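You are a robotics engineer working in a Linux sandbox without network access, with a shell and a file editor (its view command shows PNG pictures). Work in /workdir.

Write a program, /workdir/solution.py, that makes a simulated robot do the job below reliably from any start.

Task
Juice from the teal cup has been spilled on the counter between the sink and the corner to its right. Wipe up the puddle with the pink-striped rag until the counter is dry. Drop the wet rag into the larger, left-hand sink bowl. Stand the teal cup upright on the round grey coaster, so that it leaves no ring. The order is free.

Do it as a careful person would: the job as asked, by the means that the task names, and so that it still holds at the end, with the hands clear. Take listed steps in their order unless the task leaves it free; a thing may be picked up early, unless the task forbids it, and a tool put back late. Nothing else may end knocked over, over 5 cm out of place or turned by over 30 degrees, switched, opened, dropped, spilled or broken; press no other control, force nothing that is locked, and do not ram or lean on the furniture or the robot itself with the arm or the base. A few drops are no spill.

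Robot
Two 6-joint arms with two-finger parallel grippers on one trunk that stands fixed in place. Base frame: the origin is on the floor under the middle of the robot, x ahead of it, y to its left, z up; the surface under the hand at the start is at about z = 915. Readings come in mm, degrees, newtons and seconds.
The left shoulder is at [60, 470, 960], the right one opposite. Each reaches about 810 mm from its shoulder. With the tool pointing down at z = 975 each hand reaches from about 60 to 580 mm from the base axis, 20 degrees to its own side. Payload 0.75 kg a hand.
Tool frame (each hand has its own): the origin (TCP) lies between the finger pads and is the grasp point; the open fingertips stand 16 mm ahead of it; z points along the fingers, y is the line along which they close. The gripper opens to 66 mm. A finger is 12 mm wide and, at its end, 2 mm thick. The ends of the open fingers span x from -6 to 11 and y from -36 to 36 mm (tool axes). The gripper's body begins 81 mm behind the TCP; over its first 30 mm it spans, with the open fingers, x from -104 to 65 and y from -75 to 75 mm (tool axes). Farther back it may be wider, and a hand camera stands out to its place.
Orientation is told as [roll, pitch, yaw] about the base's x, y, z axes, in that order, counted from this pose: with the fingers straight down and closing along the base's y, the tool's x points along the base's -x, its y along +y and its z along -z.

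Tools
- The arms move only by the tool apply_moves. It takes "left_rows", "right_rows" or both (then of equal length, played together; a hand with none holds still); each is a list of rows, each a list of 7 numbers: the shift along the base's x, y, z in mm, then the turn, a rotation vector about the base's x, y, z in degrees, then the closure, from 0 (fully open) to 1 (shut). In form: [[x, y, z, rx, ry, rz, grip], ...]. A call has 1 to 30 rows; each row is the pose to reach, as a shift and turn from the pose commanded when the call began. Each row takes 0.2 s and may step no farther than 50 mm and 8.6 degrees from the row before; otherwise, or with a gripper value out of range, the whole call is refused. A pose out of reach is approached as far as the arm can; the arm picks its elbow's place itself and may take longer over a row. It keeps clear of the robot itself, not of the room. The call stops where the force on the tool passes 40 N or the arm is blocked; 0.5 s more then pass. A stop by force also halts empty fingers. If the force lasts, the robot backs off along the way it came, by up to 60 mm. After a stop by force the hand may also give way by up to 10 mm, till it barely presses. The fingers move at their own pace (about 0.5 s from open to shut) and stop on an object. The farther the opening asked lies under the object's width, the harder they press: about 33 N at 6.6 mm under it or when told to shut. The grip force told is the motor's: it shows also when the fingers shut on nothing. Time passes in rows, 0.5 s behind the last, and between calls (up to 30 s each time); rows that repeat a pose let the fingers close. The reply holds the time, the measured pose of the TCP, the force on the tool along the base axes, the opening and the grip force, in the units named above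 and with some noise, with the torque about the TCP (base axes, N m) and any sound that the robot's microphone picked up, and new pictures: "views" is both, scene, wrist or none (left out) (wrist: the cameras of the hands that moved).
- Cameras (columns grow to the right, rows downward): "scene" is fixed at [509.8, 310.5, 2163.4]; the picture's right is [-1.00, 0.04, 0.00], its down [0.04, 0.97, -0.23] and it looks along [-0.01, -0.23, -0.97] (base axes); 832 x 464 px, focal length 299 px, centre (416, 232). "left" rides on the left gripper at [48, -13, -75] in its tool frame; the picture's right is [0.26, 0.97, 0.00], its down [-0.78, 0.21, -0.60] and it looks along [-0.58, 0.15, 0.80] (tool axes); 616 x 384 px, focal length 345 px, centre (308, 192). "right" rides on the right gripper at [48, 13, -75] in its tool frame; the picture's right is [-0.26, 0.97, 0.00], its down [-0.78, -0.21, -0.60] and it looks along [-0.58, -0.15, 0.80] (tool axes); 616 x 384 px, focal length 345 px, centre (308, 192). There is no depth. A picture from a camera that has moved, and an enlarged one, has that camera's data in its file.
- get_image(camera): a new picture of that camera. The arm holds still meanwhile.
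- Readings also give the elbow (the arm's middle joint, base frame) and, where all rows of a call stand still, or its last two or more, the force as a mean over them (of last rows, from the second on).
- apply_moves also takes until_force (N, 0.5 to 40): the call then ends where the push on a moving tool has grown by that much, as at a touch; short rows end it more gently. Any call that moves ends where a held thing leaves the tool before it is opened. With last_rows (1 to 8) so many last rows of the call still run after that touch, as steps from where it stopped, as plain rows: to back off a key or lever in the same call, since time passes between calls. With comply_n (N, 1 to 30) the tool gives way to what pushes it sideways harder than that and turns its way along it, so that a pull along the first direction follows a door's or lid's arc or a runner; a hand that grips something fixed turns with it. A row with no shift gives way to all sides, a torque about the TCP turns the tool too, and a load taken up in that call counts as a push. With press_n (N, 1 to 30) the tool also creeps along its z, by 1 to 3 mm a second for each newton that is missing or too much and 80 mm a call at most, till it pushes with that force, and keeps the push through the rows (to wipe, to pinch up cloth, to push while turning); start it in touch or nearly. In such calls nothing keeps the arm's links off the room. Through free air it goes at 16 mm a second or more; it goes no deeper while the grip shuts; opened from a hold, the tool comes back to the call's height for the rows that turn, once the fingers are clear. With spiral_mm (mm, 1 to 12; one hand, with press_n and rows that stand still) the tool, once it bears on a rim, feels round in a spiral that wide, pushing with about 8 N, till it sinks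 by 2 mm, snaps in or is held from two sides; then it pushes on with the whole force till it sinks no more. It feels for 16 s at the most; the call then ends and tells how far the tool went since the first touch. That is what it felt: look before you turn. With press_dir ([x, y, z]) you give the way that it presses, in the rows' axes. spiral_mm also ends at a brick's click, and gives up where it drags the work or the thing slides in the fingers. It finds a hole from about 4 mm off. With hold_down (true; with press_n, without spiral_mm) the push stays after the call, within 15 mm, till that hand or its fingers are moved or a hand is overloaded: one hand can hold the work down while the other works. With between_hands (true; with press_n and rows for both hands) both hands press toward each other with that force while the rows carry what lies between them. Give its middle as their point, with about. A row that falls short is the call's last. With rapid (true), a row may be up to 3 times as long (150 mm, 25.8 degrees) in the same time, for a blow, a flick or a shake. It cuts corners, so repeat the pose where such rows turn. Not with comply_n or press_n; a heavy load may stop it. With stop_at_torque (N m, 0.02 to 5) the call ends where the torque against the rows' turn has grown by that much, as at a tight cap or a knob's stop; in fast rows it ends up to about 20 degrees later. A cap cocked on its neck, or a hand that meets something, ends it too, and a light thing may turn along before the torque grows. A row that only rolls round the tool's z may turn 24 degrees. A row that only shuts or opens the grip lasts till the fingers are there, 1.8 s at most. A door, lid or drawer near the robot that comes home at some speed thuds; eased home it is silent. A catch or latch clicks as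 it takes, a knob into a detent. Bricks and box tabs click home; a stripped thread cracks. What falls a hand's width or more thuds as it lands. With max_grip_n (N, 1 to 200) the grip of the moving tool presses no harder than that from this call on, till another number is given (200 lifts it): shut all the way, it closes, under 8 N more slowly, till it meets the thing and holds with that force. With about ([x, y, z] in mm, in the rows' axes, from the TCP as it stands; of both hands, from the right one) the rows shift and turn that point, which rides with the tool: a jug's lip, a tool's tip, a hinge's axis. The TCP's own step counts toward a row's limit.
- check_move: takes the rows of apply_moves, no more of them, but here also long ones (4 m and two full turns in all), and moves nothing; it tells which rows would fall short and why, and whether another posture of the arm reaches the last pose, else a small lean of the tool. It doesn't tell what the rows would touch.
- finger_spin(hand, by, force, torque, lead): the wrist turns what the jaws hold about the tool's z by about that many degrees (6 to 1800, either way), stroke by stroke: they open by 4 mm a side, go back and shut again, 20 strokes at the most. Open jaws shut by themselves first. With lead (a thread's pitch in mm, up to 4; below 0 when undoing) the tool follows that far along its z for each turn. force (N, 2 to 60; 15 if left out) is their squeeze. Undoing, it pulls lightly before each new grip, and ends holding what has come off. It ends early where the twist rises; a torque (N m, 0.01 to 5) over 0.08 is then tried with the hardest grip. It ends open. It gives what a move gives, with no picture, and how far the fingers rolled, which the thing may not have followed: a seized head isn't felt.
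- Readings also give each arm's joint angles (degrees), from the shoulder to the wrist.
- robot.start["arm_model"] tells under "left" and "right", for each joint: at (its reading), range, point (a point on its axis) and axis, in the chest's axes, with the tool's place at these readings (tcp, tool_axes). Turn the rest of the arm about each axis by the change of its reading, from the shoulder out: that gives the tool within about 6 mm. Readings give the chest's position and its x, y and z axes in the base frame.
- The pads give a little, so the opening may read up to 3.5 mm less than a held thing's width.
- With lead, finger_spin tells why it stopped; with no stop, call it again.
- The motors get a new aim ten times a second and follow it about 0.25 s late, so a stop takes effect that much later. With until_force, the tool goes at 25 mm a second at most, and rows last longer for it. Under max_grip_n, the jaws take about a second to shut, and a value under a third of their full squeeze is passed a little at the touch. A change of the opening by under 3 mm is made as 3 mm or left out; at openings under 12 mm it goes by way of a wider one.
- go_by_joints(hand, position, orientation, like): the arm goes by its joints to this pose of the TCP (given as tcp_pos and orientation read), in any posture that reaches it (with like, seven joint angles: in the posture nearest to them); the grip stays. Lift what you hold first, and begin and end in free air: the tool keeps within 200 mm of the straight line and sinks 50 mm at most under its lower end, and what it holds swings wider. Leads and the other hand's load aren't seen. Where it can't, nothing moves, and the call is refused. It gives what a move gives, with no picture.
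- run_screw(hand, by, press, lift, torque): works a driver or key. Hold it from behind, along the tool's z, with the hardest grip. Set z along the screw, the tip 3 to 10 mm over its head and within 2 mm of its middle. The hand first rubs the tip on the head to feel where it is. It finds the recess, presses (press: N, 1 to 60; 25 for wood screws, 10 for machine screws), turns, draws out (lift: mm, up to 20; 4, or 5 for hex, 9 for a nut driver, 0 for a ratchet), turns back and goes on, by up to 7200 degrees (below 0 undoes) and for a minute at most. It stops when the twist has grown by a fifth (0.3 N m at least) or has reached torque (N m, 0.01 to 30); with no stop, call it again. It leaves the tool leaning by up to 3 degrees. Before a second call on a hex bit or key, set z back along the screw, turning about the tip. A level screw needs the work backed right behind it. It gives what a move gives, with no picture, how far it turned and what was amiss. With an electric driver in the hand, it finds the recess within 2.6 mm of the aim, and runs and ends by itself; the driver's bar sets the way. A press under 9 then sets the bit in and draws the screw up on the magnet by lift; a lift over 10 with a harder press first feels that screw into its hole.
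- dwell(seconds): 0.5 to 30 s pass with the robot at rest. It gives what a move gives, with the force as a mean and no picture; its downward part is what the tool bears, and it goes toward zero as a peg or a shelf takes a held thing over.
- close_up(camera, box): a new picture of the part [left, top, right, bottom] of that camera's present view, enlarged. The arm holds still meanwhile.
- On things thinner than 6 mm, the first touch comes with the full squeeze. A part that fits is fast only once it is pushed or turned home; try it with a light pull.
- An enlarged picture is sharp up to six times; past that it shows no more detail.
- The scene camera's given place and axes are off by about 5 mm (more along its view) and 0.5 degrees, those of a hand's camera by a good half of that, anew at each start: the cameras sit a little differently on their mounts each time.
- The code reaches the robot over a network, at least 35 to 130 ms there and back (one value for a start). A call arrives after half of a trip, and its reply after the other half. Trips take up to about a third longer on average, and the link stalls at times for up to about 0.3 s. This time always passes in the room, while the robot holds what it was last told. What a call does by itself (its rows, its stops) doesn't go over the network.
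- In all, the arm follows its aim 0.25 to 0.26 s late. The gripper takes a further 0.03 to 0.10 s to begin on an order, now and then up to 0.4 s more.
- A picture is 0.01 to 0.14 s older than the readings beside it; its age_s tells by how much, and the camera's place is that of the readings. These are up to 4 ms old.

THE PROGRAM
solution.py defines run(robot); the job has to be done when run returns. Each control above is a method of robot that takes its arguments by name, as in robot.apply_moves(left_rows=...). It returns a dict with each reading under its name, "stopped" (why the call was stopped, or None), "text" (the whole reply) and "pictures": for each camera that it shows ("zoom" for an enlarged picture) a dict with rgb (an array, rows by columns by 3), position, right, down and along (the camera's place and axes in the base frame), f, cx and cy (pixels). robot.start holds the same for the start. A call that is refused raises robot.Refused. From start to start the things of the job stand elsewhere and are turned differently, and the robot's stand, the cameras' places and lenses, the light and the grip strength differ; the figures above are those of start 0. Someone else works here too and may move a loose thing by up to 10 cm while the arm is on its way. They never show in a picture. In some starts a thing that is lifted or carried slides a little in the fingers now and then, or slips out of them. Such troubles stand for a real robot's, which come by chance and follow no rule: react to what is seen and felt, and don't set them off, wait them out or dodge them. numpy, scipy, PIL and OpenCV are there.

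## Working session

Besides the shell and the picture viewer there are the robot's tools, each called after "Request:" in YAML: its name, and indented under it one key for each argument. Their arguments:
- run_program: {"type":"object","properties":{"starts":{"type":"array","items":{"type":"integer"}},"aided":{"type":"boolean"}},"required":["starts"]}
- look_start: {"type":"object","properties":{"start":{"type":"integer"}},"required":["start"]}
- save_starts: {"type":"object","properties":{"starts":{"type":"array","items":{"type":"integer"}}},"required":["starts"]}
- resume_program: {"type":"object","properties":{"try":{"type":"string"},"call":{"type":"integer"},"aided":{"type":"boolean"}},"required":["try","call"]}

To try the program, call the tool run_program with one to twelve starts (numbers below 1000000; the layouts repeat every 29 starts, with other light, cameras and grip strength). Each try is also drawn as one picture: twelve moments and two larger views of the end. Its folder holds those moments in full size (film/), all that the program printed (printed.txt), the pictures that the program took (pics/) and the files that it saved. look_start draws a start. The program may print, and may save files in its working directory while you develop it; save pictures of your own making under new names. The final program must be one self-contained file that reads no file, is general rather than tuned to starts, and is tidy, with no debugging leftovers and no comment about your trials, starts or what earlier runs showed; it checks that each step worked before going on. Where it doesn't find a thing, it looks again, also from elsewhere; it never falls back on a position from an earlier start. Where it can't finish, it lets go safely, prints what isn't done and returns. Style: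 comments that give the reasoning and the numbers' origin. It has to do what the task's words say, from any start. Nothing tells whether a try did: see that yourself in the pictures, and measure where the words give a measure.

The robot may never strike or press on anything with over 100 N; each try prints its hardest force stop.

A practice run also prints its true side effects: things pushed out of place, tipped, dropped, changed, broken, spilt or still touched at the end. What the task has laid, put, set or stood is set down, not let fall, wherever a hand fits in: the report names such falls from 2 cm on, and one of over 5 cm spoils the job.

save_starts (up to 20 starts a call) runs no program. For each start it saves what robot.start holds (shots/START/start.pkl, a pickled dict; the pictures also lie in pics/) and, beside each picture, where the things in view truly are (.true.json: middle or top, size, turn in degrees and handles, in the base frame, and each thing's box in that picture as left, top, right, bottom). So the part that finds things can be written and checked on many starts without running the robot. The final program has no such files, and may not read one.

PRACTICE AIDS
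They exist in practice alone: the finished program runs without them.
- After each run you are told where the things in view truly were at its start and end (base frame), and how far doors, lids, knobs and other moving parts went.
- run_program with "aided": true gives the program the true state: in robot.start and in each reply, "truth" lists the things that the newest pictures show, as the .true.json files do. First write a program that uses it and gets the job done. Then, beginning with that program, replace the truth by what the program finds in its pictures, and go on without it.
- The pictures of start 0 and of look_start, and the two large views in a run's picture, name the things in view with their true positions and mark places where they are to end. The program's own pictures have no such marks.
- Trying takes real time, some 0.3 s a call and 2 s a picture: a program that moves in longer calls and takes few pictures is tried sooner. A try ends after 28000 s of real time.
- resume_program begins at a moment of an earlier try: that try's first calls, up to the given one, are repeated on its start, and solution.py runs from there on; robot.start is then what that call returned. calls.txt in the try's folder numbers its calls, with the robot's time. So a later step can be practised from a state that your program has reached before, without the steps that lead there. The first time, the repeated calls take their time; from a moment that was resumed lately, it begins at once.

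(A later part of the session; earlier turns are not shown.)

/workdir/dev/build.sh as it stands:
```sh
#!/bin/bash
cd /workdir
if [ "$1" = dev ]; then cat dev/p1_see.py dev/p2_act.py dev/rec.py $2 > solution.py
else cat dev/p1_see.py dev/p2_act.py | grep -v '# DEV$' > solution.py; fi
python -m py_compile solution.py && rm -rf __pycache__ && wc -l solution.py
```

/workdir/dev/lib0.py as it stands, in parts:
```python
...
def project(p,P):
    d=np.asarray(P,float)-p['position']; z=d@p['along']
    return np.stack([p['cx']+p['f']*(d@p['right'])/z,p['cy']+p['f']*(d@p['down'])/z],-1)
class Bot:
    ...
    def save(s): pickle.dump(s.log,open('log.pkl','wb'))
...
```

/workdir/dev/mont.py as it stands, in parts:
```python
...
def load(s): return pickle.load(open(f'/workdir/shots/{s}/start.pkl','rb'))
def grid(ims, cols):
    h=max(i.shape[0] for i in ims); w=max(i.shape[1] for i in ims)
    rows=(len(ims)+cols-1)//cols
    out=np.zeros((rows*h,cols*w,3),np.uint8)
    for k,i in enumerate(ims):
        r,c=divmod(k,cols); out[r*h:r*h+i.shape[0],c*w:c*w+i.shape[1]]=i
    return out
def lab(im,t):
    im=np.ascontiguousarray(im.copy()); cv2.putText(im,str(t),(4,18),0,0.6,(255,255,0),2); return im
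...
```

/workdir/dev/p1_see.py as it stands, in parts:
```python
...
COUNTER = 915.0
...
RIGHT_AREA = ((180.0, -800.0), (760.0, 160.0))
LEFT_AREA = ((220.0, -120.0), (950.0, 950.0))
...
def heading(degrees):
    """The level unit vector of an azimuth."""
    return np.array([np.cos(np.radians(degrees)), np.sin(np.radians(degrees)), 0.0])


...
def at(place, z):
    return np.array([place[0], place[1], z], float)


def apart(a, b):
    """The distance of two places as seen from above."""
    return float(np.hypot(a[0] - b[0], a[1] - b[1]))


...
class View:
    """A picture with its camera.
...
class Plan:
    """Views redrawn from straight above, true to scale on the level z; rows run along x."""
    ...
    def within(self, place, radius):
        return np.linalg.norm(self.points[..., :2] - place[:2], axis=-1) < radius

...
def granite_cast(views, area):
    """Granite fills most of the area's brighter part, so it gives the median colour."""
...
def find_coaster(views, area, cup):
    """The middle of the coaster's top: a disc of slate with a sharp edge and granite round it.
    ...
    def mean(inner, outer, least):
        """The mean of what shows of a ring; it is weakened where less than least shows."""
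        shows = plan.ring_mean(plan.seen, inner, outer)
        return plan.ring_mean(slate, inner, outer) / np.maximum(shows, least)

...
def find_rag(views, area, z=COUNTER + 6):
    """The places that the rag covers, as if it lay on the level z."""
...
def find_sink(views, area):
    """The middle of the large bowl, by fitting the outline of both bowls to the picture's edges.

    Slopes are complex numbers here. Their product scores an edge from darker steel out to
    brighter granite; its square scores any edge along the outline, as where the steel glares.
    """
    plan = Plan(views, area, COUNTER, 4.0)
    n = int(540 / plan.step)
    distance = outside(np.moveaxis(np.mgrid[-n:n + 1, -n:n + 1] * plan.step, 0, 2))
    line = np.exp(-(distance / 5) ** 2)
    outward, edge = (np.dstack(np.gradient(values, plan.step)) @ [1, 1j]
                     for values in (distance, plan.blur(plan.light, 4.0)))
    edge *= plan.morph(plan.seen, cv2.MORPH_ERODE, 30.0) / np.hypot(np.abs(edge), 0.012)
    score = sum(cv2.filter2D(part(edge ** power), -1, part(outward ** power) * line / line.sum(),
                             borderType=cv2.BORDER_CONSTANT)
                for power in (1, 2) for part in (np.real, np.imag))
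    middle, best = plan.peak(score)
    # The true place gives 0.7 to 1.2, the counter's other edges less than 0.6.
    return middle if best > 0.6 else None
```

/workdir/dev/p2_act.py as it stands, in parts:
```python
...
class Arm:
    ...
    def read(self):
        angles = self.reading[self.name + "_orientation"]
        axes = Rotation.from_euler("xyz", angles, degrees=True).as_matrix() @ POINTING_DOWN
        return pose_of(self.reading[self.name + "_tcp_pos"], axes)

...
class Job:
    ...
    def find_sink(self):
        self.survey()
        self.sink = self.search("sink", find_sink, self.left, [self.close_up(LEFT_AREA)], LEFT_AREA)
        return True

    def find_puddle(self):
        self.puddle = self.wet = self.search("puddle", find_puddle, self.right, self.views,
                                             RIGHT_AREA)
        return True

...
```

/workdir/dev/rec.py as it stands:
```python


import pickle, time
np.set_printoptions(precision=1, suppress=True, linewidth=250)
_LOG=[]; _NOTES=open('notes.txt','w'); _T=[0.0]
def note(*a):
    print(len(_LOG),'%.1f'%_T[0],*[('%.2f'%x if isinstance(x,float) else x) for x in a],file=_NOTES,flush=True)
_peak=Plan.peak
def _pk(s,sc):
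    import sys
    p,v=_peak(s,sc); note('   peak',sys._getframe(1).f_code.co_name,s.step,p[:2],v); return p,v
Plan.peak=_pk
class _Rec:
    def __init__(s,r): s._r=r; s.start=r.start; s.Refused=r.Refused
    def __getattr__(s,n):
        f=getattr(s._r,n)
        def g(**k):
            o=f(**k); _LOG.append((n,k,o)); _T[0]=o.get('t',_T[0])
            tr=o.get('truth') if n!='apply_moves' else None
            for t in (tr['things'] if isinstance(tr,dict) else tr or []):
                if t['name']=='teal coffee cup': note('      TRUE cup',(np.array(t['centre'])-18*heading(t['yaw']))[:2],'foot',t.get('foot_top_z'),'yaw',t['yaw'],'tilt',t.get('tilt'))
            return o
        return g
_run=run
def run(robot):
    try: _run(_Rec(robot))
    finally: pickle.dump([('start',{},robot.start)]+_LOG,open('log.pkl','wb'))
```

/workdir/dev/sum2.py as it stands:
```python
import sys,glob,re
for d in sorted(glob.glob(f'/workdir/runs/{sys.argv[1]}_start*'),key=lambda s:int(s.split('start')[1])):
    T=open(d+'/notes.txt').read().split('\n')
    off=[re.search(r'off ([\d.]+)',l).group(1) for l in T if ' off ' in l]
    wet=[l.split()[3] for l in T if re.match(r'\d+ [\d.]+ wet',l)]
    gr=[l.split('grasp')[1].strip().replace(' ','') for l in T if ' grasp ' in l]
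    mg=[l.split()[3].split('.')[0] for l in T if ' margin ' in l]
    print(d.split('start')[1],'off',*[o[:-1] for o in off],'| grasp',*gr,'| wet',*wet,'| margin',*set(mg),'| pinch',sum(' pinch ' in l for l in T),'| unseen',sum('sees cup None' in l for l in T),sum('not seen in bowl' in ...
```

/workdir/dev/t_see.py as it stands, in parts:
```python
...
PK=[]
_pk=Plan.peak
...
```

```bash
cd /workdir/dev && cat lib0.py | head -30; cat > t_all.py <<'EOF'
# finders on the start picture of every saved start; layout truth from any start of the same layout
from t_see import *
import glob,json,os
from multiprocessing import Pool
def things(s):
    out={}
    for f in glob.glob(f'/workdir/shots/{s}/pics/*.true.json'):
        j=json.load(open(f)); 
        for t in (j['things'] if isinstance(j,dict) else j): out[t['name']]=t
    return out
S=sorted(int(x) for x in os.listdir('/workdir/shots')); LAY={}
for s in S: LAY.setdefault(s%29,{}).update(things(s))
def one(s):
    st=pickle.load(open(f'/workdir/shots/{s}/start.pkl','rb')); v=View(st['pictures']['scene'],(0,0)); v.cast=granite_cast([v],RIGHT_AREA); T=LAY[s%29]
    PK.clear(); si=find_sink([v],LEFT_AREA); r=dict(s=s,cam=v.position,sinkpk=PK[-1])
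    p=Plan([v],RIGHT_AREA,COUNTER,4.0); px=v.project(p.points[p.seen]).round().astype(int); c=v.rgb[px[:,1].clip(0,463),px[:,0].clip(0,831)]
    r['sat']=(c.max(1)>250).mean(); r['med']=np.median(c); r['seen']=p.seen.mean()
    return r
if __name__=='__main__':
    R=Pool(8).map(one,S); pickle.dump(R,open('/tmp/all.pkl','wb'))
    cam=np.array([r['cam'] for r in R]); print(cam.min(0),cam.max(0))
    for k,f in (('sink',lambda r:r['sinkpk'][0]),('sinkratio',lambda r:r['sinkpk'][0]/r['sinkpk'][1]),('sat',lambda r:-r['sat']),('dark',lambda r:r['med']),('seen',lambda r:r['seen'])):
        print(k,' '.join('%d:%.2f'%(r['s'],f(r)) for r in sorted(R,key=f)[:12]))
EOF
python t_all.py; nproc
```

```text
import numpy as np, cv2, pickle, time
from scipy.spatial.transform import Rotation as Rot
np.set_printoptions(precision=1, suppress=True, linewidth=160)
R0=np.diag([-1.,1,-1])
def rpy(r,p,y): return Rot.from_euler('xyz',[r,p,y],degrees=True).as_matrix()@R0
def rotv(v): return Rot.from_rotvec(np.asarray(v,float),degrees=True).as_matrix()
def tool(yaw=0,lean=0,toward=0):
    a=np.radians(toward)
    return rotv(lean*np.array([np.sin(a),-np.cos(a),0]))@rpy(0,0,yaw)
def project(p,P):
    d=np.asarray(P,float)-p['position']; z=d@p['along']
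    return np.stack([p['cx']+p['f']*(d@p['right'])/z,p['cy']+p['f']*(d@p['down'])/z],-1)
class Bot:
    def __init__(s,robot):
        s.r=robot; s.last=robot.start; s.log=[]; s.scene=robot.start.get('pictures',{}).get('scene')
        s.grip={h:(0. if s.last[h+'_opening']>60 else 1.) for h in('left','right')}
    def call(s,name,**k):
        t=time.time(); o=getattr(s.r,name)(**k)
        if 'left_tcp_pos' in o: s.last=o
        s.log.append((name,k,o)); s.dt=time.time()-t
        return o
    def pose(s,h): return np.array(s.last[h+'_tcp_pos'],float), rpy(*s.last[h+'_orientation'])
    def rows(s,h,p,R,grip,step,turn=7):
        p0,Rm=s.pose(h)
        d=np.zeros(3) if p is None else np.asarray(p,float)-p0
        w=np.zeros(3) if R is None else Rot.from_matrix(R@Rm.T).as_rotvec(degrees=True)
        n=int(max(1,np.ceil(np.linalg.norm(d)/step),np.ceil(np.linalg.norm(w)/turn)))
        if grip is not None: s.grip[h]=grip
        return [[*(d*k/n),*(w*k/n),s.grip[h]] for k in range(1,n+1)]
    def go(s,h,p=None,R=None,grip=None,step=35,hold=0,**k):
[-112.7 -449.1 2056.8] [ 510.5  518.4 2261.8]
sink 328:0.52 361:0.52 367:0.57 307:0.58 3:0.61 371:0.61 25:0.62 346:0.62 9:0.63 359:0.63 35:0.64 378:0.64
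sinkratio 328:1.18 367:1.39 361:1.58 27:1.60 329:1.69 378:1.73 1:1.75 311:1.78 373:1.83 337:1.85 375:1.85 326:1.85
sat 358:-0.18 307:-0.16 323:-0.13 362:-0.13 5:-0.12 371:-0.12 322:-0.12 0:-0.12 352:-0.12 360:-0.11 363:-0.11 22:-0.11
dark 347:65.00 341:68.00 31:71.00 357:73.00 349:74.00 342:75.00 2:76.00 338:76.00 39:77.00 345:81.00 369:81.00 1:82.00
seen 339:0.82 310:0.84 25:0.84 36:0.87 343:0.88 356:0.89 341:0.89 354:0.89 14:0.90 322:0.90 340:0.90 20:0.90
2
```

```bash
cd /workdir/dev && cat > t_all2.py <<'EOF'
from t_all import *
from mont import *
def chk(s):
    st=pickle.load(open(f'/workdir/shots/{s}/start.pkl','rb')); v=View(st['pictures']['scene'],(0,0)); v.cast=granite_cast([v],RIGHT_AREA); T=LAY[s%29]
    P=[]; 
    def pk(s_,sc):
        p,val=_pk(s_,sc); P.append(p); return p,val
    Plan.peak=pk; find_sink([v],LEFT_AREA); return apart(P[-1],T['sink']['centre'])
from t_see import _pk
d=[(chk(s),s) for s in S]; print(['%d:%.0f'%(s,x) for x,s in sorted(d)[-8:]])
from t_see import pk; Plan.peak=pk; o=[]
for d in sorted(glob.glob('/workdir/runs/01[1467]_start*')):
    L=pickle.load(open(d+'/log.pkl','rb')); v=View(L[5][2]['pictures']['zoom'],(0,0)); find_sink([v],LEFT_AREA); o.append(PK[-1])
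o=np.array(o); print(np.sort(o[:,0])[:8].round(2).tolist(),np.sort(o[:,1])[-8:].tolist(),np.sort(o[:,0]/o[:,1])[:8].round(2).tolist())
ims=[]
for s in (358,307,323,371,347,341,339,310,328):
    st=pickle.load(open(f'/workdir/shots/{s}/start.pkl','rb')); ims.append(lab(cv2.resize(st['pictures']['scene']['rgb'],None,fx=.75,fy=.75,interpolation=cv2.INTER_AREA),str(s)))
Image.fromarray(grid(ims,3)).save('a.png')
EOF
python t_all2.py
```

```text
['7:30', '330:30', '355:30', '356:34', '352:37', '322:38', '348:43', '16:43']
[0.2, 0.23, 0.23, 0.24, 0.25, 0.26, 0.26, 0.26] [0.44, 0.45, 0.46, 0.46, 0.47, 0.49, 0.49, 0.5] [1.04, 1.05, 1.08, 1.09, 1.1, 1.1, 1.13, 1.14]
```

View /workdir/dev/a.png

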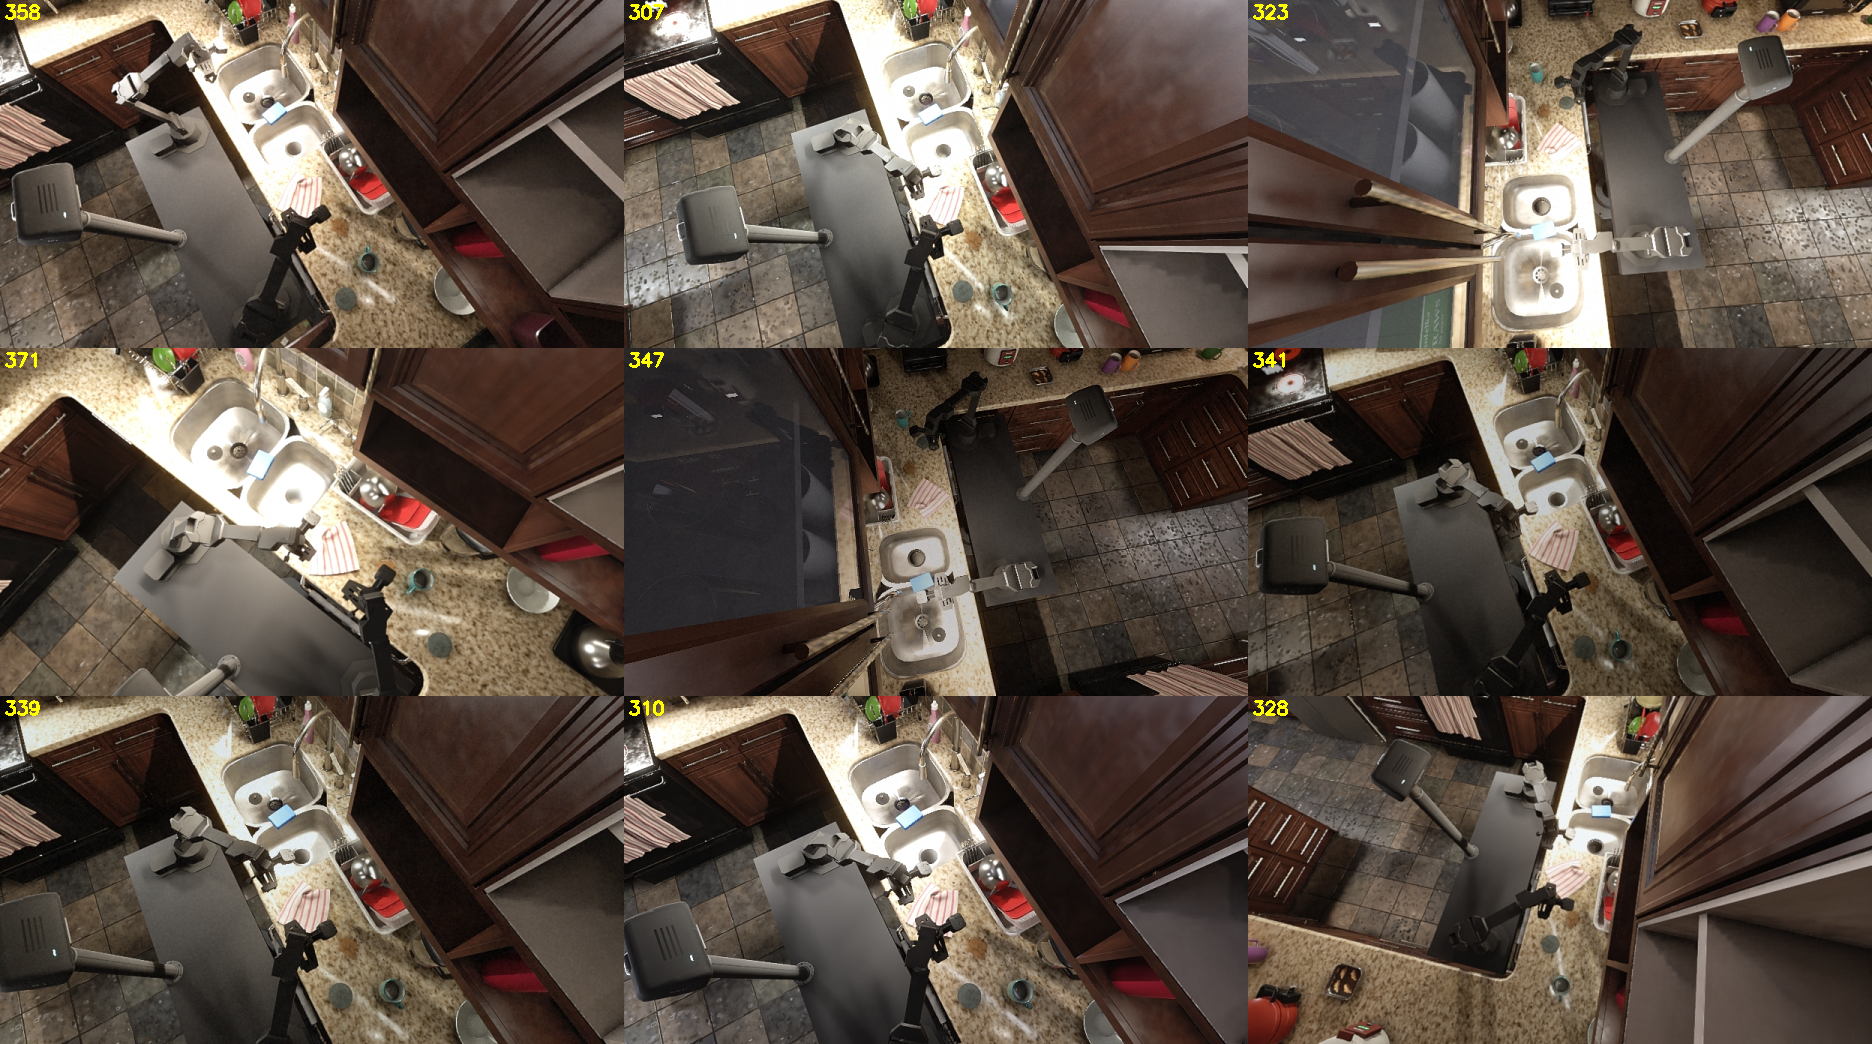

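```bash
cd /workdir/dev && cat > t_all3.py <<'EOF'
from t_all import *
o=[]
for d in sorted(glob.glob('/workdir/runs/01[1467]_start*')):
    L=pickle.load(open(d+'/log.pkl','rb')); i=[i for i in range(len(L)) if L[i][0]=='close_up'][2]; v=View(L[i][2]['pictures']['zoom'],(0,0)); find_sink([v],LEFT_AREA); o.append(PK[-1])
o=np.array(o); print(np.sort(o[:,0])[:8].round(2).tolist(),np.sort(o[:,1])[-8:].tolist(),np.sort(o[:,0]/o[:,1])[:8].round(2).tolist())
def f(s):
    st=pickle.load(open(f'/workdir/shots/{s}/start.pkl','rb')); v=View(st['pictures']['scene'],(0,0)); v.cast=granite_cast([v],RIGHT_AREA); T=LAY[s%29]
    c=T['teal coffee cup']; c=at(np.array(c['centre'])-18*heading(c['yaw']),915); co=T['slate coaster']['centre']; rg=T['pink rag']['centre']
    a=find_coaster([v],RIGHT_AREA,c); r=find_rag([v],RIGHT_AREA); p=find_puddle([v],RIGHT_AREA)
    return s,None if a is None else apart(a,co),None if r is None else (apart(r.mean(0),rg),len(r)),None if p is None else (apart(p.mean(0),np.add(rg,[76,-215,0])),len(p))
R=Pool(2).map(f,S)
print('coaster none',sum(r[1] is None for r in R),['%d:%.0f'%(r[0],r[1]) for r in sorted([r for r in R if r[1] is not None],key=lambda r:r[1])[-12:]])
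print('rag none',[r[0] for r in R if r[2] is None],['%d:%.0f/%d'%(r[0],*r[2]) for r in sorted([r for r in R if r[2]],key=lambda r:r[2][0])[-10:]])
print('puddle none',[r[0] for r in R if r[3] is None],['%d:%.0f/%d'%(r[0],*r[3]) for r in sorted([r for r in R if r[3]],key=lambda r:r[3][0])[-10:]])
EOF
python t_all3.py
```

```text
[0.53, 0.62, 0.62, 0.69, 0.73, 0.74, 0.75, 0.76] [0.48, 0.49, 0.49, 0.5, 0.5, 0.51, 0.51, 0.61] [1.43, 1.55, 1.55, 1.57, 1.66, 1.74, 1.85, 1.85]
coaster none 3 ['333:258', '361:265', '332:274', '377:279', '33:284', '4:286', '352:297', '316:309', '323:313', '345:314', '26:316', '374:319']
rag none [0, 6, 19, 22, 23, 27, 30, 34, 38, 301, 303, 305, 306, 307, 314, 318, 321, 323, 324, 325, 326, 327, 328, 329, 331, 333, 335, 337, 344, 346, 350, 351, 353, 361, 362, 363, 364, 365, 370, 371, 376] ['347:71/748', '14:72/951', '320:72/834', '368:77/514', '308:77/840', '10:79/829', '348:80/1213', '11:84/513', '352:85/418', '360:88/446']
puddle none [] ['307:20/2005', '344:20/2169', '315:20/618', '16:21/1606', '331:21/2086', '338:21/2369', '372:21/1711', '352:21/1761', '6:22/1779', '374:22/431']
```

```bash
cd /workdir && python - <<'EOF'
p='dev/p1_see.py'; s=open(p).read()
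a='''    # The true place gives 0.7 to 1.2, the counter's other edges less than 0.6.
    return middle if best > 0.6 else None
'''
b='''    # The true place gives 0.7 to 1.2, in glare only 0.5; but it is 40 % ahead of any other.
    return middle if best > max(0.4, 1.25 * score[~plan.within(middle, 60)].max()) else None
'''
assert a in s; open(p,'w').write(s.replace(a,b))
EOF
dev/build.sh dev
```

```text
1200 solution.py
```

Request:
run_program:
  starts: [183,358,307,323,371,347,341,339,328,361]

```text
start 183: the program ran to its end; ended at 164 s after 104 calls; force stops 0; side effects: none; picture: runs/022_start183/film.png
truly, at the start (base frame, mm): pink rag middle [389.0, -41.0, 922.0], its own corners [[426.0, 74.0, 920.0], [513.0, -19.0, 918.0], [392.0, -176.0, 919.0], [257.0, -30.0, 919.0]], 86% lying open; sink middle [543.0, 634.0, 775.0], turned -90.0 degrees; teal coffee cup middle [475.0, -581.0, 958.0], turned -82.0 degrees; slate coaster middle [383.0, -403.0, 918.0], turned -56.0 degrees; blue sponge middle [500.0, 413.0, 889.0]; swivel spout middle [746.0, 512.0, 1137.0], turned to 0.0 degrees (shut -49.0, open 21.0); long red box lid middle [660.0, -184.0, 1005.0], turned -90.0 degrees; frosted food box middle [660.0, -228.0, 1005.0], turned -90.0 degrees; red box lid middle [655.0, -160.0, 991.0], turned -90.0 degrees; note card middle [796.0, 436.0, 1066.0], turned -82.0 degrees; red beaker middle [636.0, -51.0, 968.0], turned -92.0 degrees; small steel bowl middle [672.0, -58.0, 1039.0], turned -67.0 degrees; fork middle [588.0, 848.0, 1026.0], turned -90.0 degrees; dessert spoon middle [598.0, 66.0, 1008.0], turned 92.0 degrees; fork middle [603.0, 849.0, 1025.0], turned -90.0 degrees; tap lever middle [815.0, 429.0,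 1005.0], turned to 0.0 degrees (shut 0.0, open 48.0)
truly, at the end (base frame, mm): pink rag middle [479.0, 608.0, 693.0], its own corners [[385.0, 552.0, 682.0], [417.0, 683.0, 686.0], [520.0, 610.0, 681.0], [463.0, 633.0, 683.0]], 46% lying open; sink middle [543.0, 634.0, 775.0], turned -90.0 degrees; teal coffee cup middle [383.0, -416.0, 964.0], turned -76.0 degrees; slate coaster middle [383.0, -403.0, 918.0], turned -56.0 degrees; dishwasher power button middle [253.0, -380.0, 853.0], slid to -0.0 (shut 0.0, open 3.0)
truly, parts that move: swivel spout turns from -49 (shut) to 21 (open) degrees: 0 at the start, 0 to 0 on the way, 0 at the end; tap lever turns from 0 (shut) to 48 (open) degrees: 0 at the start, 0 to 0 on the way, 0 at the end; contact grill plate turns from 0 (shut) to 100 (open) degrees: -0 at the start, -0 to -0 on the way, -0 at the end; blender beater turns from 0 (shut) to 360 (open) degrees: 0 at the start, 0 to 0 on the way, 0 at the end; counter soap pump slides from 0 (shut) to 13 (open) mm: -0 at the start, -0 to -0 on the way, -0 at the end; hand soap pump slides from 0 (shut) to 12 (open) mm: -0 at the start, -0 to -0 on the way, -0 at the end; filter tap lever turns from 0 (shut) to 50 (open) degrees: -0 at the start, -0 to -0 on the way, -0 at the end; dishwasher power button slides from 0 (shut) to 3 (open) mm: -0 at the start, -0 to -0 on the way, -0 at the end

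start 358: the program ran to its end; ended at 135 s after 86 calls; force stops 0; side effects: none; picture: runs/022_start358/film.png
truly, at the start (base frame, mm): pink rag middle [389.0, -141.0, 922.0], its own corners [[426.0, -26.0, 920.0], [513.0, -120.0, 918.0], [391.0, -276.0, 919.0], [257.0, -131.0, 919.0]], 86% lying open; sink middle [543.0, 534.0, 775.0], turned -90.0 degrees; teal coffee cup middle [480.0, -531.0, 958.0], turned 56.0 degrees; slate coaster middle [317.0, -616.0, 918.0], turned -123.0 degrees; blue sponge middle [500.0, 313.0, 889.0]; fork middle [588.0, 748.0, 1026.0], turned -90.0 degrees; fork middle [603.0, 748.0, 1025.0], turned -90.0 degrees; fork middle [573.0, 777.0, 1024.0], turned 90.0 degrees; long red box lid middle [660.0, -284.0, 1005.0], turned -90.0 degrees; frosted food box middle [660.0, -328.0, 1005.0], turned -90.0 degrees; red box lid middle [655.0, -260.0, 991.0], turned -90.0 degrees; swivel spout middle [746.0, 412.0, 1137.0], turned to 0.0 degrees (shut -49.0, open 21.0)
truly, at the end (base frame, mm): pink rag middle [532.0, 488.0, 694.0], its own corners [[457.0, 519.0, 689.0], [479.0, 450.0, 687.0], [508.0, 531.0, 682.0], [476.0, 500.0, 682.0]], 34% lying open; sink middle [543.0, 534.0, 775.0], turned -90.0 degrees; teal coffee cup middle [326.0, -604.0, 964.0], turned 55.0 degrees; slate coaster middle [317.0, -616.0, 918.0], turned -123.0 degrees
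truly, parts that move: swivel spout turns from -49 (shut) to 21 (open) degrees: 0 at the start, 0 to 0 on the way, 0 at the end; blender beater turns from 0 (shut) to 360 (open) degrees: 0 at the start, 0 to 0 on the way, 0 at the end; tap lever turns from 0 (shut) to 48 (open) degrees: 0 at the start, 0 to 0 on the way, 0 at the end

start 307: the program ran to its end; ended at 174 s after 112 calls; force stops 0; side effects: none; picture: runs/022_start307/film.png
truly, at the start (base frame, mm): pink rag middle [389.0, -41.0, 922.0], its own corners [[426.0, 74.0, 920.0], [513.0, -20.0, 918.0], [391.0, -176.0, 919.0], [257.0, -31.0, 919.0]], 86% lying open; sink middle [543.0, 634.0, 775.0], turned -90.0 degrees; teal coffee cup middle [480.0, -512.0, 958.0], turned -94.0 degrees; slate coaster middle [335.0, -442.0, 918.0], turned 156.0 degrees; dessert spoon middle [598.0, 66.0, 1008.0], turned 92.0 degrees; dessert spoon middle [613.0, 66.0, 1008.0], turned 93.0 degrees; dessert spoon middle [627.0, 66.0, 1008.0], turned 93.0 degrees; dessert spoon middle [641.0, 66.0, 1008.0], turned 94.0 degrees; red beaker middle [636.0, -51.0, 968.0], turned -92.0 degrees; long red box lid middle [660.0, -184.0, 1005.0], turned -90.0 degrees; red box lid middle [655.0, -160.0, 991.0], turned -90.0 degrees; frosted food box middle [660.0, -228.0, 1005.0], turned -90.0 degrees; small steel bowl middle [672.0, -58.0, 1039.0], turned -67.0 degrees; white dish rack middle [700.0, -100.0, 978.0], turned -90.0 degrees
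truly, at the end (base frame, mm): pink rag middle [501.0, 611.0, 691.0], its own corners [[407.0, 572.0, 682.0], [473.0, 574.0, 693.0], [483.0, 643.0, 682.0], [425.0, 622.0, 684.0]], 41% lying open; sink middle [543.0, 634.0, 775.0], turned -90.0 degrees; teal coffee cup middle [332.0, -457.0, 964.0], turned -97.0 degrees; slate coaster middle [335.0, -442.0, 918.0], turned 156.0 degrees; dishwasher power button middle [252.0, -380.0, 853.0], slid to -0.0 (shut 0.0, open 3.0)
truly, parts that move: blender beater turns from 0 (shut) to 360 (open) degrees: 0 at the start, 0 to 0 on the way, 0 at the end; swivel spout turns from -49 (shut) to 21 (open) degrees: 0 at the start, 0 to 0 on the way, 0 at the end; tap lever turns from 0 (shut) to 48 (open) degrees: 0 at the start, 0 to 0 on the way, 0 at the end; dishwasher power button slides from 0 (shut) to 3 (open) mm: -0 at the start, -0 to -0 on the way, -0 at the end

start 323: the program ran to its end; ended at 199 s after 134 calls; force stops 0; side effects: none; picture: runs/022_start323/film.png
truly, at the start (base frame, mm): pink rag middle [439.0, -91.0, 922.0], its own corners [[476.0, 24.0, 920.0], [563.0, -69.0, 918.0], [442.0, -226.0, 919.0], [307.0, -80.0, 919.0]], 86% lying open; sink middle [593.0, 584.0, 775.0], turned -90.0 degrees; teal coffee cup middle [546.0, -557.0, 958.0], turned -59.0 degrees; slate coaster middle [374.0, -352.0, 918.0], turned 113.0 degrees; blue sponge middle [550.0, 363.0, 889.0]; long red box lid middle [710.0, -234.0, 1005.0], turned -90.0 degrees; red box lid middle [705.0, -210.0, 991.0], turned -90.0 degrees; frosted food box middle [710.0, -278.0, 1005.0], turned -90.0 degrees; swivel spout middle [796.0, 462.0, 1137.0], turned to 0.0 degrees (shut -49.0,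 open 21.0); red beaker middle [686.0, -101.0, 968.0], turned -92.0 degrees; fork middle [653.0, 799.0, 1025.0], turned -90.0 degrees; small steel bowl middle [722.0, -108.0, 1039.0], turned -67.0 degrees; tea towel middle [260.0, -304.0, 667.0], its own corners [[247.0, -116.0, 495.0], [253.0, -473.0, 489.0], [277.0, -489.0, 543.0], [273.0, -131.0, 536.0]], 6% lying open
truly, at the end (base frame, mm): pink rag middle [589.0, 545.0, 694.0], its own corners [[516.0, 521.0, 682.0], [599.0, 470.0, 696.0], [521.0, 587.0, 690.0], [511.0, 557.0, 683.0]], 32% lying open; sink middle [593.0, 584.0, 775.0], turned -90.0 degrees; teal coffee cup middle [375.0, -366.0, 964.0], turned -72.0 degrees; slate coaster middle [374.0, -352.0, 918.0], turned 113.0 degrees
truly, parts that move: swivel spout turns from -49 (shut) to 21 (open) degrees: 0 at the start, 0 to 0 on the way, 0 at the end; blender beater turns from 0 (shut) to 360 (open) degrees: 0 at the start, 0 to 0 on the way, 0 at the end; counter soap pump slides from 0 (shut) to 13 (open) mm: -0 at the start, -0 to -0 on the way, -0 at the end

start 371: the program ran to its end; ended at 178 s after 115 calls; force stops 0; side effects: none; picture: runs/022_start371/film.png
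truly, at the start (base frame, mm): pink rag middle [389.0, -41.0, 922.0], its own corners [[426.0, 74.0, 920.0], [513.0, -19.0, 918.0], [392.0, -176.0, 919.0], [257.0, -30.0, 919.0]], 86% lying open; sink middle [543.0, 634.0, 775.0], turned -90.0 degrees; teal coffee cup middle [473.0, -373.0, 958.0], turned 173.0 degrees; slate coaster middle [345.0, -570.0, 918.0], turned -36.0 degrees; dessert spoon middle [598.0, 66.0, 1008.0], turned 92.0 degrees; dessert spoon middle [612.0, 66.0, 1008.0], turned 93.0 degrees; dessert spoon middle [627.0, 66.0, 1008.0], turned 93.0 degrees; dessert spoon middle [641.0, 66.0, 1008.0], turned 94.0 degrees; red beaker middle [636.0, -51.0, 968.0], turned -92.0 degrees; small steel bowl middle [672.0, -58.0, 1039.0], turned -67.0 degrees; long red box lid middle [660.0, -184.0, 1005.0], turned -90.0 degrees; frosted food box middle [660.0, -228.0, 1005.0], turned -90.0 degrees; red box lid middle [655.0, -160.0, 991.0], turned -90.0 degrees
truly, at the end (base frame, mm): pink rag middle [499.0, 606.0, 694.0], its own corners [[423.0, 606.0, 682.0], [455.0, 543.0, 696.0], [477.0, 681.0, 682.0], [428.0, 626.0, 682.0]], 35% lying open; sink middle [543.0, 634.0, 775.0], turned -90.0 degrees; teal coffee cup middle [330.0, -574.0, 964.0], turned -165.0 degrees; slate coaster middle [346.0, -570.0, 918.0], turned -36.0 degrees; dishwasher power button middle [253.0, -380.0, 853.0], slid to -0.0 (shut 0.0, open 3.0)
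truly, parts that move: blender beater turns from 0 (shut) to 360 (open) degrees: 0 at the start, 0 to 0 on the way, 0 at the end; swivel spout turns from -49 (shut) to 21 (open) degrees: 0 at the start, 0 to 0 on the way, 0 at the end; dishwasher power button slides from 0 (shut) to 3 (open) mm: -0 at the start, -0 to -0 on the way, -0 at the end

start 347: the program ran to its end; ended at 124 s after 79 calls; force stops 0; side effects: none; picture: runs/022_start347/film.png
truly, at the start (base frame, mm): pink rag middle [389.0, -41.0, 922.0], its own corners [[426.0, 74.0, 920.0], [513.0, -19.0, 918.0], [392.0, -176.0, 919.0], [257.0, -30.0, 919.0]], 86% lying open; sink middle [543.0, 634.0, 775.0], turned -90.0 degrees; teal coffee cup middle [445.0, -589.0, 958.0], turned -145.0 degrees; slate coaster middle [348.0, -418.0, 918.0], turned 102.0 degrees; blue sponge middle [500.0, 413.0, 889.0]; swivel spout middle [746.0, 512.0, 1137.0], turned to 0.0 degrees (shut -49.0, open 21.0); frosted food box middle [660.0, -228.0, 1005.0], turned -90.0 degrees; long red box lid middle [660.0, -184.0, 1005.0], turned -90.0 degrees; red box lid middle [655.0, -160.0, 991.0], turned -90.0 degrees; red beaker middle [636.0, -51.0, 968.0], turned -92.0 degrees; small steel bowl middle [672.0, -58.0, 1039.0], turned -67.0 degrees; blender jug middle [706.0, -432.0, 1030.0], turned -98.0 degrees; fork middle [603.0, 849.0, 1025.0], turned -90.0 degrees; blender beater middle [710.0, -405.0, 951.0], turned to 0.0 degrees (shut 0.0, open 360.0); white dish rack middle [700.0, -100.0, 978.0], turned -90.0 degrees; tea towel middle [210.0, -254.0, 667.0], its own corners [[197.0, -66.0, 495.0], [203.0, -423.0, 489.0], [227.0, -439.0, 543.0], [223.0, -81.0, 536.0]], 6%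 lying open
truly, at the end (base frame, mm): pink rag middle [513.0, 619.0, 694.0], its own corners [[478.0, 545.0, 682.0], [477.0, 711.0, 691.0], [447.0, 657.0, 683.0], [448.0, 603.0, 683.0]], 34% lying open; sink middle [543.0, 634.0, 775.0], turned -90.0 degrees; teal coffee cup middle [335.0, -422.0, 964.0], turned -143.0 degrees; slate coaster middle [348.0, -418.0, 918.0], turned 102.0 degrees; dishwasher power button middle [253.0, -380.0, 853.0], slid to -0.0 (shut 0.0, open 3.0); dishwasher start button middle [253.0, -420.0, 853.0], slid to -0.0 (shut 0.0, open 3.0)
truly, parts that move: swivel spout turns from -49 (shut) to 21 (open) degrees: 0 at the start, 0 to 0 on the way, 0 at the end; blender beater turns from 0 (shut) to 360 (open) degrees: 0 at the start, 0 to 0 on the way, 0 at the end; dishwasher power button slides from 0 (shut) to 3 (open) mm: -0 at the start, -0 to -0 on the way, -0 at the end; dishwasher start button slides from 0 (shut) to 3 (open) mm: -0 at the start, -0 to -0 on the way, -0 at the end

start 341: the program ran to its end; ended at 129 s after 79 calls; force stops 0; side effects: none; picture: runs/022_start341/film.png
truly, at the start (base frame, mm): pink rag middle [439.0, -41.0, 922.0], its own corners [[476.0, 74.0, 920.0], [563.0, -19.0, 918.0], [442.0, -176.0, 919.0], [307.0, -30.0, 919.0]], 86% lying open; sink middle [593.0, 634.0, 775.0], turned -90.0 degrees; teal coffee cup middle [510.0, -527.0, 958.0], turned 74.0 degrees; slate coaster middle [383.0, -485.0, 918.0], turned 12.0 degrees; frosted food box middle [710.0, -228.0, 1005.0], turned -90.0 degrees; dessert spoon middle [648.0, 66.0, 1008.0], turned 92.0 degrees; long red box lid middle [710.0, -184.0, 1005.0], turned -90.0 degrees; red box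 lid middle [705.0, -160.0, 991.0], turned -90.0 degrees; dessert spoon middle [662.0, 66.0, 1008.0], turned 93.0 degrees; dessert spoon middle [677.0, 66.0, 1008.0], turned 93.0 degrees; dessert spoon middle [691.0, 66.0, 1008.0], turned 94.0 degrees; red beaker middle [686.0, -51.0, 968.0], turned -92.0 degrees; small steel bowl middle [722.0, -58.0, 1039.0], turned -67.0 degrees; blender lid middle [760.0, -405.0, 1159.0], turned -98.0 degrees; blender jug middle [756.0, -432.0, 1030.0], turned -98.0 degrees; tea towel middle [260.0, -254.0, 667.0], its own corners [[247.0, -66.0, 495.0], [253.0, -423.0, 489.0], [277.0, -439.0, 543.0], [273.0, -81.0, 536.0]], 6% lying open
truly, at the end (base frame, mm): pink rag middle [559.0, 623.0, 696.0], its own corners [[482.0, 668.0, 683.0], [517.0, 642.0, 682.0], [519.0, 620.0, 687.0], [500.0, 606.0, 682.0]], 30% lying open; sink middle [593.0, 634.0, 775.0], turned -90.0 degrees; teal coffee cup middle [387.0, -470.0, 964.0], turned 76.0 degrees; slate coaster middle [383.0, -485.0, 918.0], turned 12.0 degrees; dishwasher power button middle [303.0, -380.0, 853.0], slid to -0.0 (shut 0.0, open 3.0); dishwasher start button middle [303.0, -420.0, 853.0], slid to -0.0 (shut 0.0, open 3.0)
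truly, parts that move: blender beater turns from 0 (shut) to 360 (open) degrees: 0 at the start, 0 to 0 on the way, 0 at the end; swivel spout turns from -49 (shut) to 21 (open) degrees: 0 at the start, 0 to 0 on the way, 0 at the end; dishwasher power button slides from 0 (shut) to 3 (open) mm: -0 at the start, -0 to -0 on the way, -0 at the end; dishwasher start button slides from 0 (shut) to 3 (open) mm: -0 at the start, -0 to -0 on the way, -0 at the end

start 339: the program ran to its end; ended at 130 s after 83 calls; force stops 0; side effects: none; picture: runs/022_start339/film.png
truly, at the start (base frame, mm): pink rag middle [389.0, -41.0, 922.0], its own corners [[426.0, 74.0, 920.0], [513.0, -19.0, 918.0], [392.0, -176.0, 919.0], [257.0, -30.0, 919.0]], 86% lying open; sink middle [543.0, 634.0, 775.0], turned -90.0 degrees; teal coffee cup middle [509.0, -482.0, 958.0], turned -92.0 degrees; slate coaster middle [343.0, -395.0, 918.0], turned 100.0 degrees; dessert spoon middle [598.0, 66.0, 1008.0], turned 92.0 degrees; dessert spoon middle [612.0, 66.0, 1008.0], turned 93.0 degrees; dessert spoon middle [627.0, 66.0, 1008.0], turned 93.0 degrees; dessert spoon middle [641.0, 66.0, 1008.0], turned 94.0 degrees; red beaker middle [636.0, -51.0, 968.0], turned -92.0 degrees; long red box lid middle [660.0, -184.0, 1005.0], turned -90.0 degrees; frosted food box middle [660.0, -228.0, 1005.0], turned -90.0 degrees; red box lid middle [655.0, -160.0, 991.0], turned -90.0 degrees; small steel bowl middle [672.0, -58.0, 1039.0], turned -67.0 degrees
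truly, at the end (base frame, mm): pink rag middle [468.0, 602.0, 697.0], its own corners [[374.0, 639.0, 686.0], [408.0, 653.0, 682.0], [472.0, 617.0, 681.0], [448.0, 603.0, 682.0]], 32% lying open; sink middle [543.0, 634.0, 775.0], turned -90.0 degrees; teal coffee cup middle [338.0, -407.0, 964.0], turned -107.0 degrees; slate coaster middle [343.0, -395.0, 918.0], turned 100.0 degrees; dishwasher power button middle [253.0, -380.0, 853.0], slid to -0.0 (shut 0.0, open 3.0)
truly, parts that move: blender beater turns from 0 (shut) to 360 (open) degrees: 0 at the start, 0 to 0 on the way, 0 at the end; swivel spout turns from -49 (shut) to 21 (open) degrees: 0 at the start, 0 to 0 on the way, 0 at the end; dishwasher power button slides from 0 (shut) to 3 (open) mm: -0 at the start, -0 to -0 on the way, -0 at the end

start 328: the program ran to its end; ended at 143 s after 86 calls; force stops 0; side effects: none; picture: runs/022_start328/film.png
truly, at the start (base frame, mm): pink rag middle [389.0, -41.0, 922.0], its own corners [[426.0, 74.0, 920.0], [513.0, -19.0, 918.0], [392.0, -176.0, 919.0], [257.0, -30.0, 919.0]], 86% lying open; sink middle [543.0, 634.0, 775.0], turned -90.0 degrees; teal coffee cup middle [475.0, -581.0, 958.0], turned -82.0 degrees; slate coaster middle [383.0, -403.0, 918.0], turned -56.0 degrees; dessert spoon middle [598.0, 66.0, 1008.0], turned 92.0 degrees; frosted food box middle [660.0, -228.0, 1005.0], turned -90.0 degrees; long red box lid middle [660.0, -184.0, 1005.0], turned -90.0 degrees; dessert spoon middle [612.0, 66.0, 1008.0], turned 93.0 degrees; red box lid middle [655.0, -160.0, 991.0], turned -90.0 degrees; red beaker middle [636.0, -51.0, 968.0], turned -92.0 degrees; small steel bowl middle [672.0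, -58.0, 1039.0], turned -67.0 degrees; white dish rack middle [700.0, -100.0, 978.0], turned -90.0 degrees; blender jug middle [706.0, -432.0, 1030.0], turned -98.0 degrees; blender beater middle [710.0, -405.0, 951.0], turned to 0.0 degrees (shut 0.0, open 360.0)
truly, at the end (base frame, mm): pink rag middle [472.0, 629.0, 692.0], its own corners [[415.0, 557.0, 682.0], [417.0, 590.0, 690.0], [432.0, 666.0, 682.0], [412.0, 609.0, 682.0]], 35% lying open; sink middle [543.0, 634.0, 775.0], turned -90.0 degrees; teal coffee cup middle [383.0, -418.0, 964.0], turned -90.0 degrees; slate coaster middle [383.0, -403.0, 918.0], turned -57.0 degrees; dishwasher power button middle [253.0, -380.0, 853.0], slid to -0.0 (shut 0.0, open 3.0)
truly, parts that move: blender beater turns from 0 (shut) to 360 (open) degrees: 0 at the start, 0 to 0 on the way, 0 at the end; swivel spout turns from -49 (shut) to 21 (open) degrees: 0 at the start, 0 to 0 on the way, 0 at the end; dishwasher power button slides from 0 (shut) to 3 (open) mm: -0 at the start, -0 to -0 on the way, -0 at the end

start 361: the program ran to its end; ended at 125 s after 79 calls; force stops 0; side effects: none; picture: runs/022_start361/film.png
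truly, at the start (base frame, mm): pink rag middle [389.0, -41.0, 922.0], its own corners [[426.0, 74.0, 920.0], [513.0, -20.0, 918.0], [391.0, -176.0, 919.0], [257.0, -31.0, 919.0]], 86% lying open; sink middle [543.0, 634.0, 775.0], turned -90.0 degrees; teal coffee cup middle [502.0, -602.0, 958.0], turned -103.0 degrees; slate coaster middle [357.0, -396.0, 918.0], turned -123.0 degrees; blue sponge middle [500.0, 413.0, 889.0]; frosted food box middle [660.0, -228.0, 1005.0], turned -90.0 degrees; long red box lid middle [660.0, -184.0, 1005.0], turned -90.0 degrees; red box lid middle [655.0, -160.0, 991.0], turned -90.0 degrees; swivel spout middle [746.0, 512.0, 1137.0], turned to 0.0 degrees (shut -49.0, open 21.0); red beaker middle [636.0, -51.0, 968.0], turned -92.0 degrees; small steel bowl middle [672.0, -58.0, 1039.0], turned -67.0 degrees; blender jug middle [706.0, -432.0, 1030.0], turned -98.0 degrees; blender beater middle [710.0, -405.0, 951.0], turned to 0.0 degrees (shut 0.0, open 360.0); white dish rack middle [700.0, -100.0, 978.0], turned -90.0 degrees; tap lever middle [815.0, 429.0, 1005.0], turned to 0.0 degrees (shut 0.0, open 48.0)
truly, at the end (base frame, mm): pink rag middle [532.0, 578.0, 692.0], its own corners [[445.0, 567.0, 682.0], [523.0, 477.0, 700.0], [491.0, 643.0, 682.0], [461.0, 600.0, 682.0]], 39% lying open; sink middle [543.0, 634.0, 775.0], turned -90.0 degrees; teal coffee cup middle [355.0, -415.0, 964.0], turned -105.0 degrees; slate coaster middle [357.0, -396.0, 918.0], turned -123.0 degrees; dishwasher power button middle [252.0, -380.0, 853.0], slid to -0.0 (shut 0.0, open 3.0); dishwasher start button middle [252.0, -420.0, 853.0], slid to -0.0 (shut 0.0, open 3.0)
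truly, parts that move: swivel spout turns from -49 (shut) to 21 (open) degrees: 0 at the start, 0 to 0 on the way, 0 at the end; blender beater turns from 0 (shut) to 360 (open) degrees: 0 at the start, 0 to 0 on the way, 0 at the end; tap lever turns from 0 (shut) to 48 (open) degrees: 0 at the start, 0 to 0 on the way, 0 at the end; dishwasher power button slides from 0 (shut) to 3 (open) mm: -0 at the start, -0 to -0 on the way, -0 at the end; dishwasher start button slides from 0 (shut) to 3 (open) mm: -0 at the start, -0 to -0 on the way, -0 at the end
```

```bash
cd /workdir && ls && ls dev && python dev/sum2.py 022 2>&1 | tail -60
```

```text
dev
pics
runs
shots
solution.py
start0
a.png
b.png
build.sh
feat.py
inject.py
lib0.py
m_right.png
m_scene.png
mont.py
n.sh
p1_see.py
p1_see_v1.py
p2_act.py
p2_act_v1.py
pic.py
rec.py
reg.py
reg2.py
show.py
sum2.py
summ.py
t_all.py
t_all2.py
t_all3.py
t_co.py
t_co2.py
t_drop.py
t_est.py
t_est2.py
t_geo.py
t_hand.py
t_hide.py
t_lay.py
t_level.py
t_pinch.py
t_place.py
t_ring.py
t_see.py
t_sink.py
t_sink2.py
t_slide.py
t_slide2.py
t_wet2.py
t_wet3.py
wetpic.py
when.py
183 off 184.0 3.1 3.3 | grasp (0,0) | wet 0 | margin 118 | pinch 1 | unseen 0 0 | stops []
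307 off 155.3 6.0 1.5 1.8 | grasp (0,0) (0,0) | wet 0 | margin 100 | pinch 1 | unseen 0 0 | stops []
323 off 252.3 9.5 5.3 2.8 3.2 | grasp (0,0) (0,0) (0,0) | wet 0 | margin 103 | pinch 1 | unseen 0 0 | stops []
328 off 186.3 0.0 0.5 | grasp (10,0) | wet 0 | margin 84 | pinch 1 | unseen 0 0 | stops []
339 off 179.8 2.0 2.0 | grasp (60,0) | wet 0 | margin 83 | pinch 1 | unseen 0 0 | stops []
341 off 135.5 1.5 1.1 | grasp (40,0) | wet 0 | margin 83 | pinch 1 | unseen 0 0 | stops []
347 off 198.7 3.2 3.6 | grasp (0,0) | wet 0 | margin 98 | pinch 1 | unseen 0 0 | stops []
358 off 169.4 0.7 0.5 | grasp (30,0) | wet 0 | margin 98 | pinch 1 | unseen 0 0 | stops []
361 off 241.3 4.6 4.6 | grasp (30,0) | wet 0 | margin 104 | pinch 1 | unseen 0 0 | stops []
371 off 242.6 6.5 1.5 1.5 | grasp (0,30) (0,0) | wet 0 | margin 111 | pinch 1 | unseen 2 0 | stops []
```

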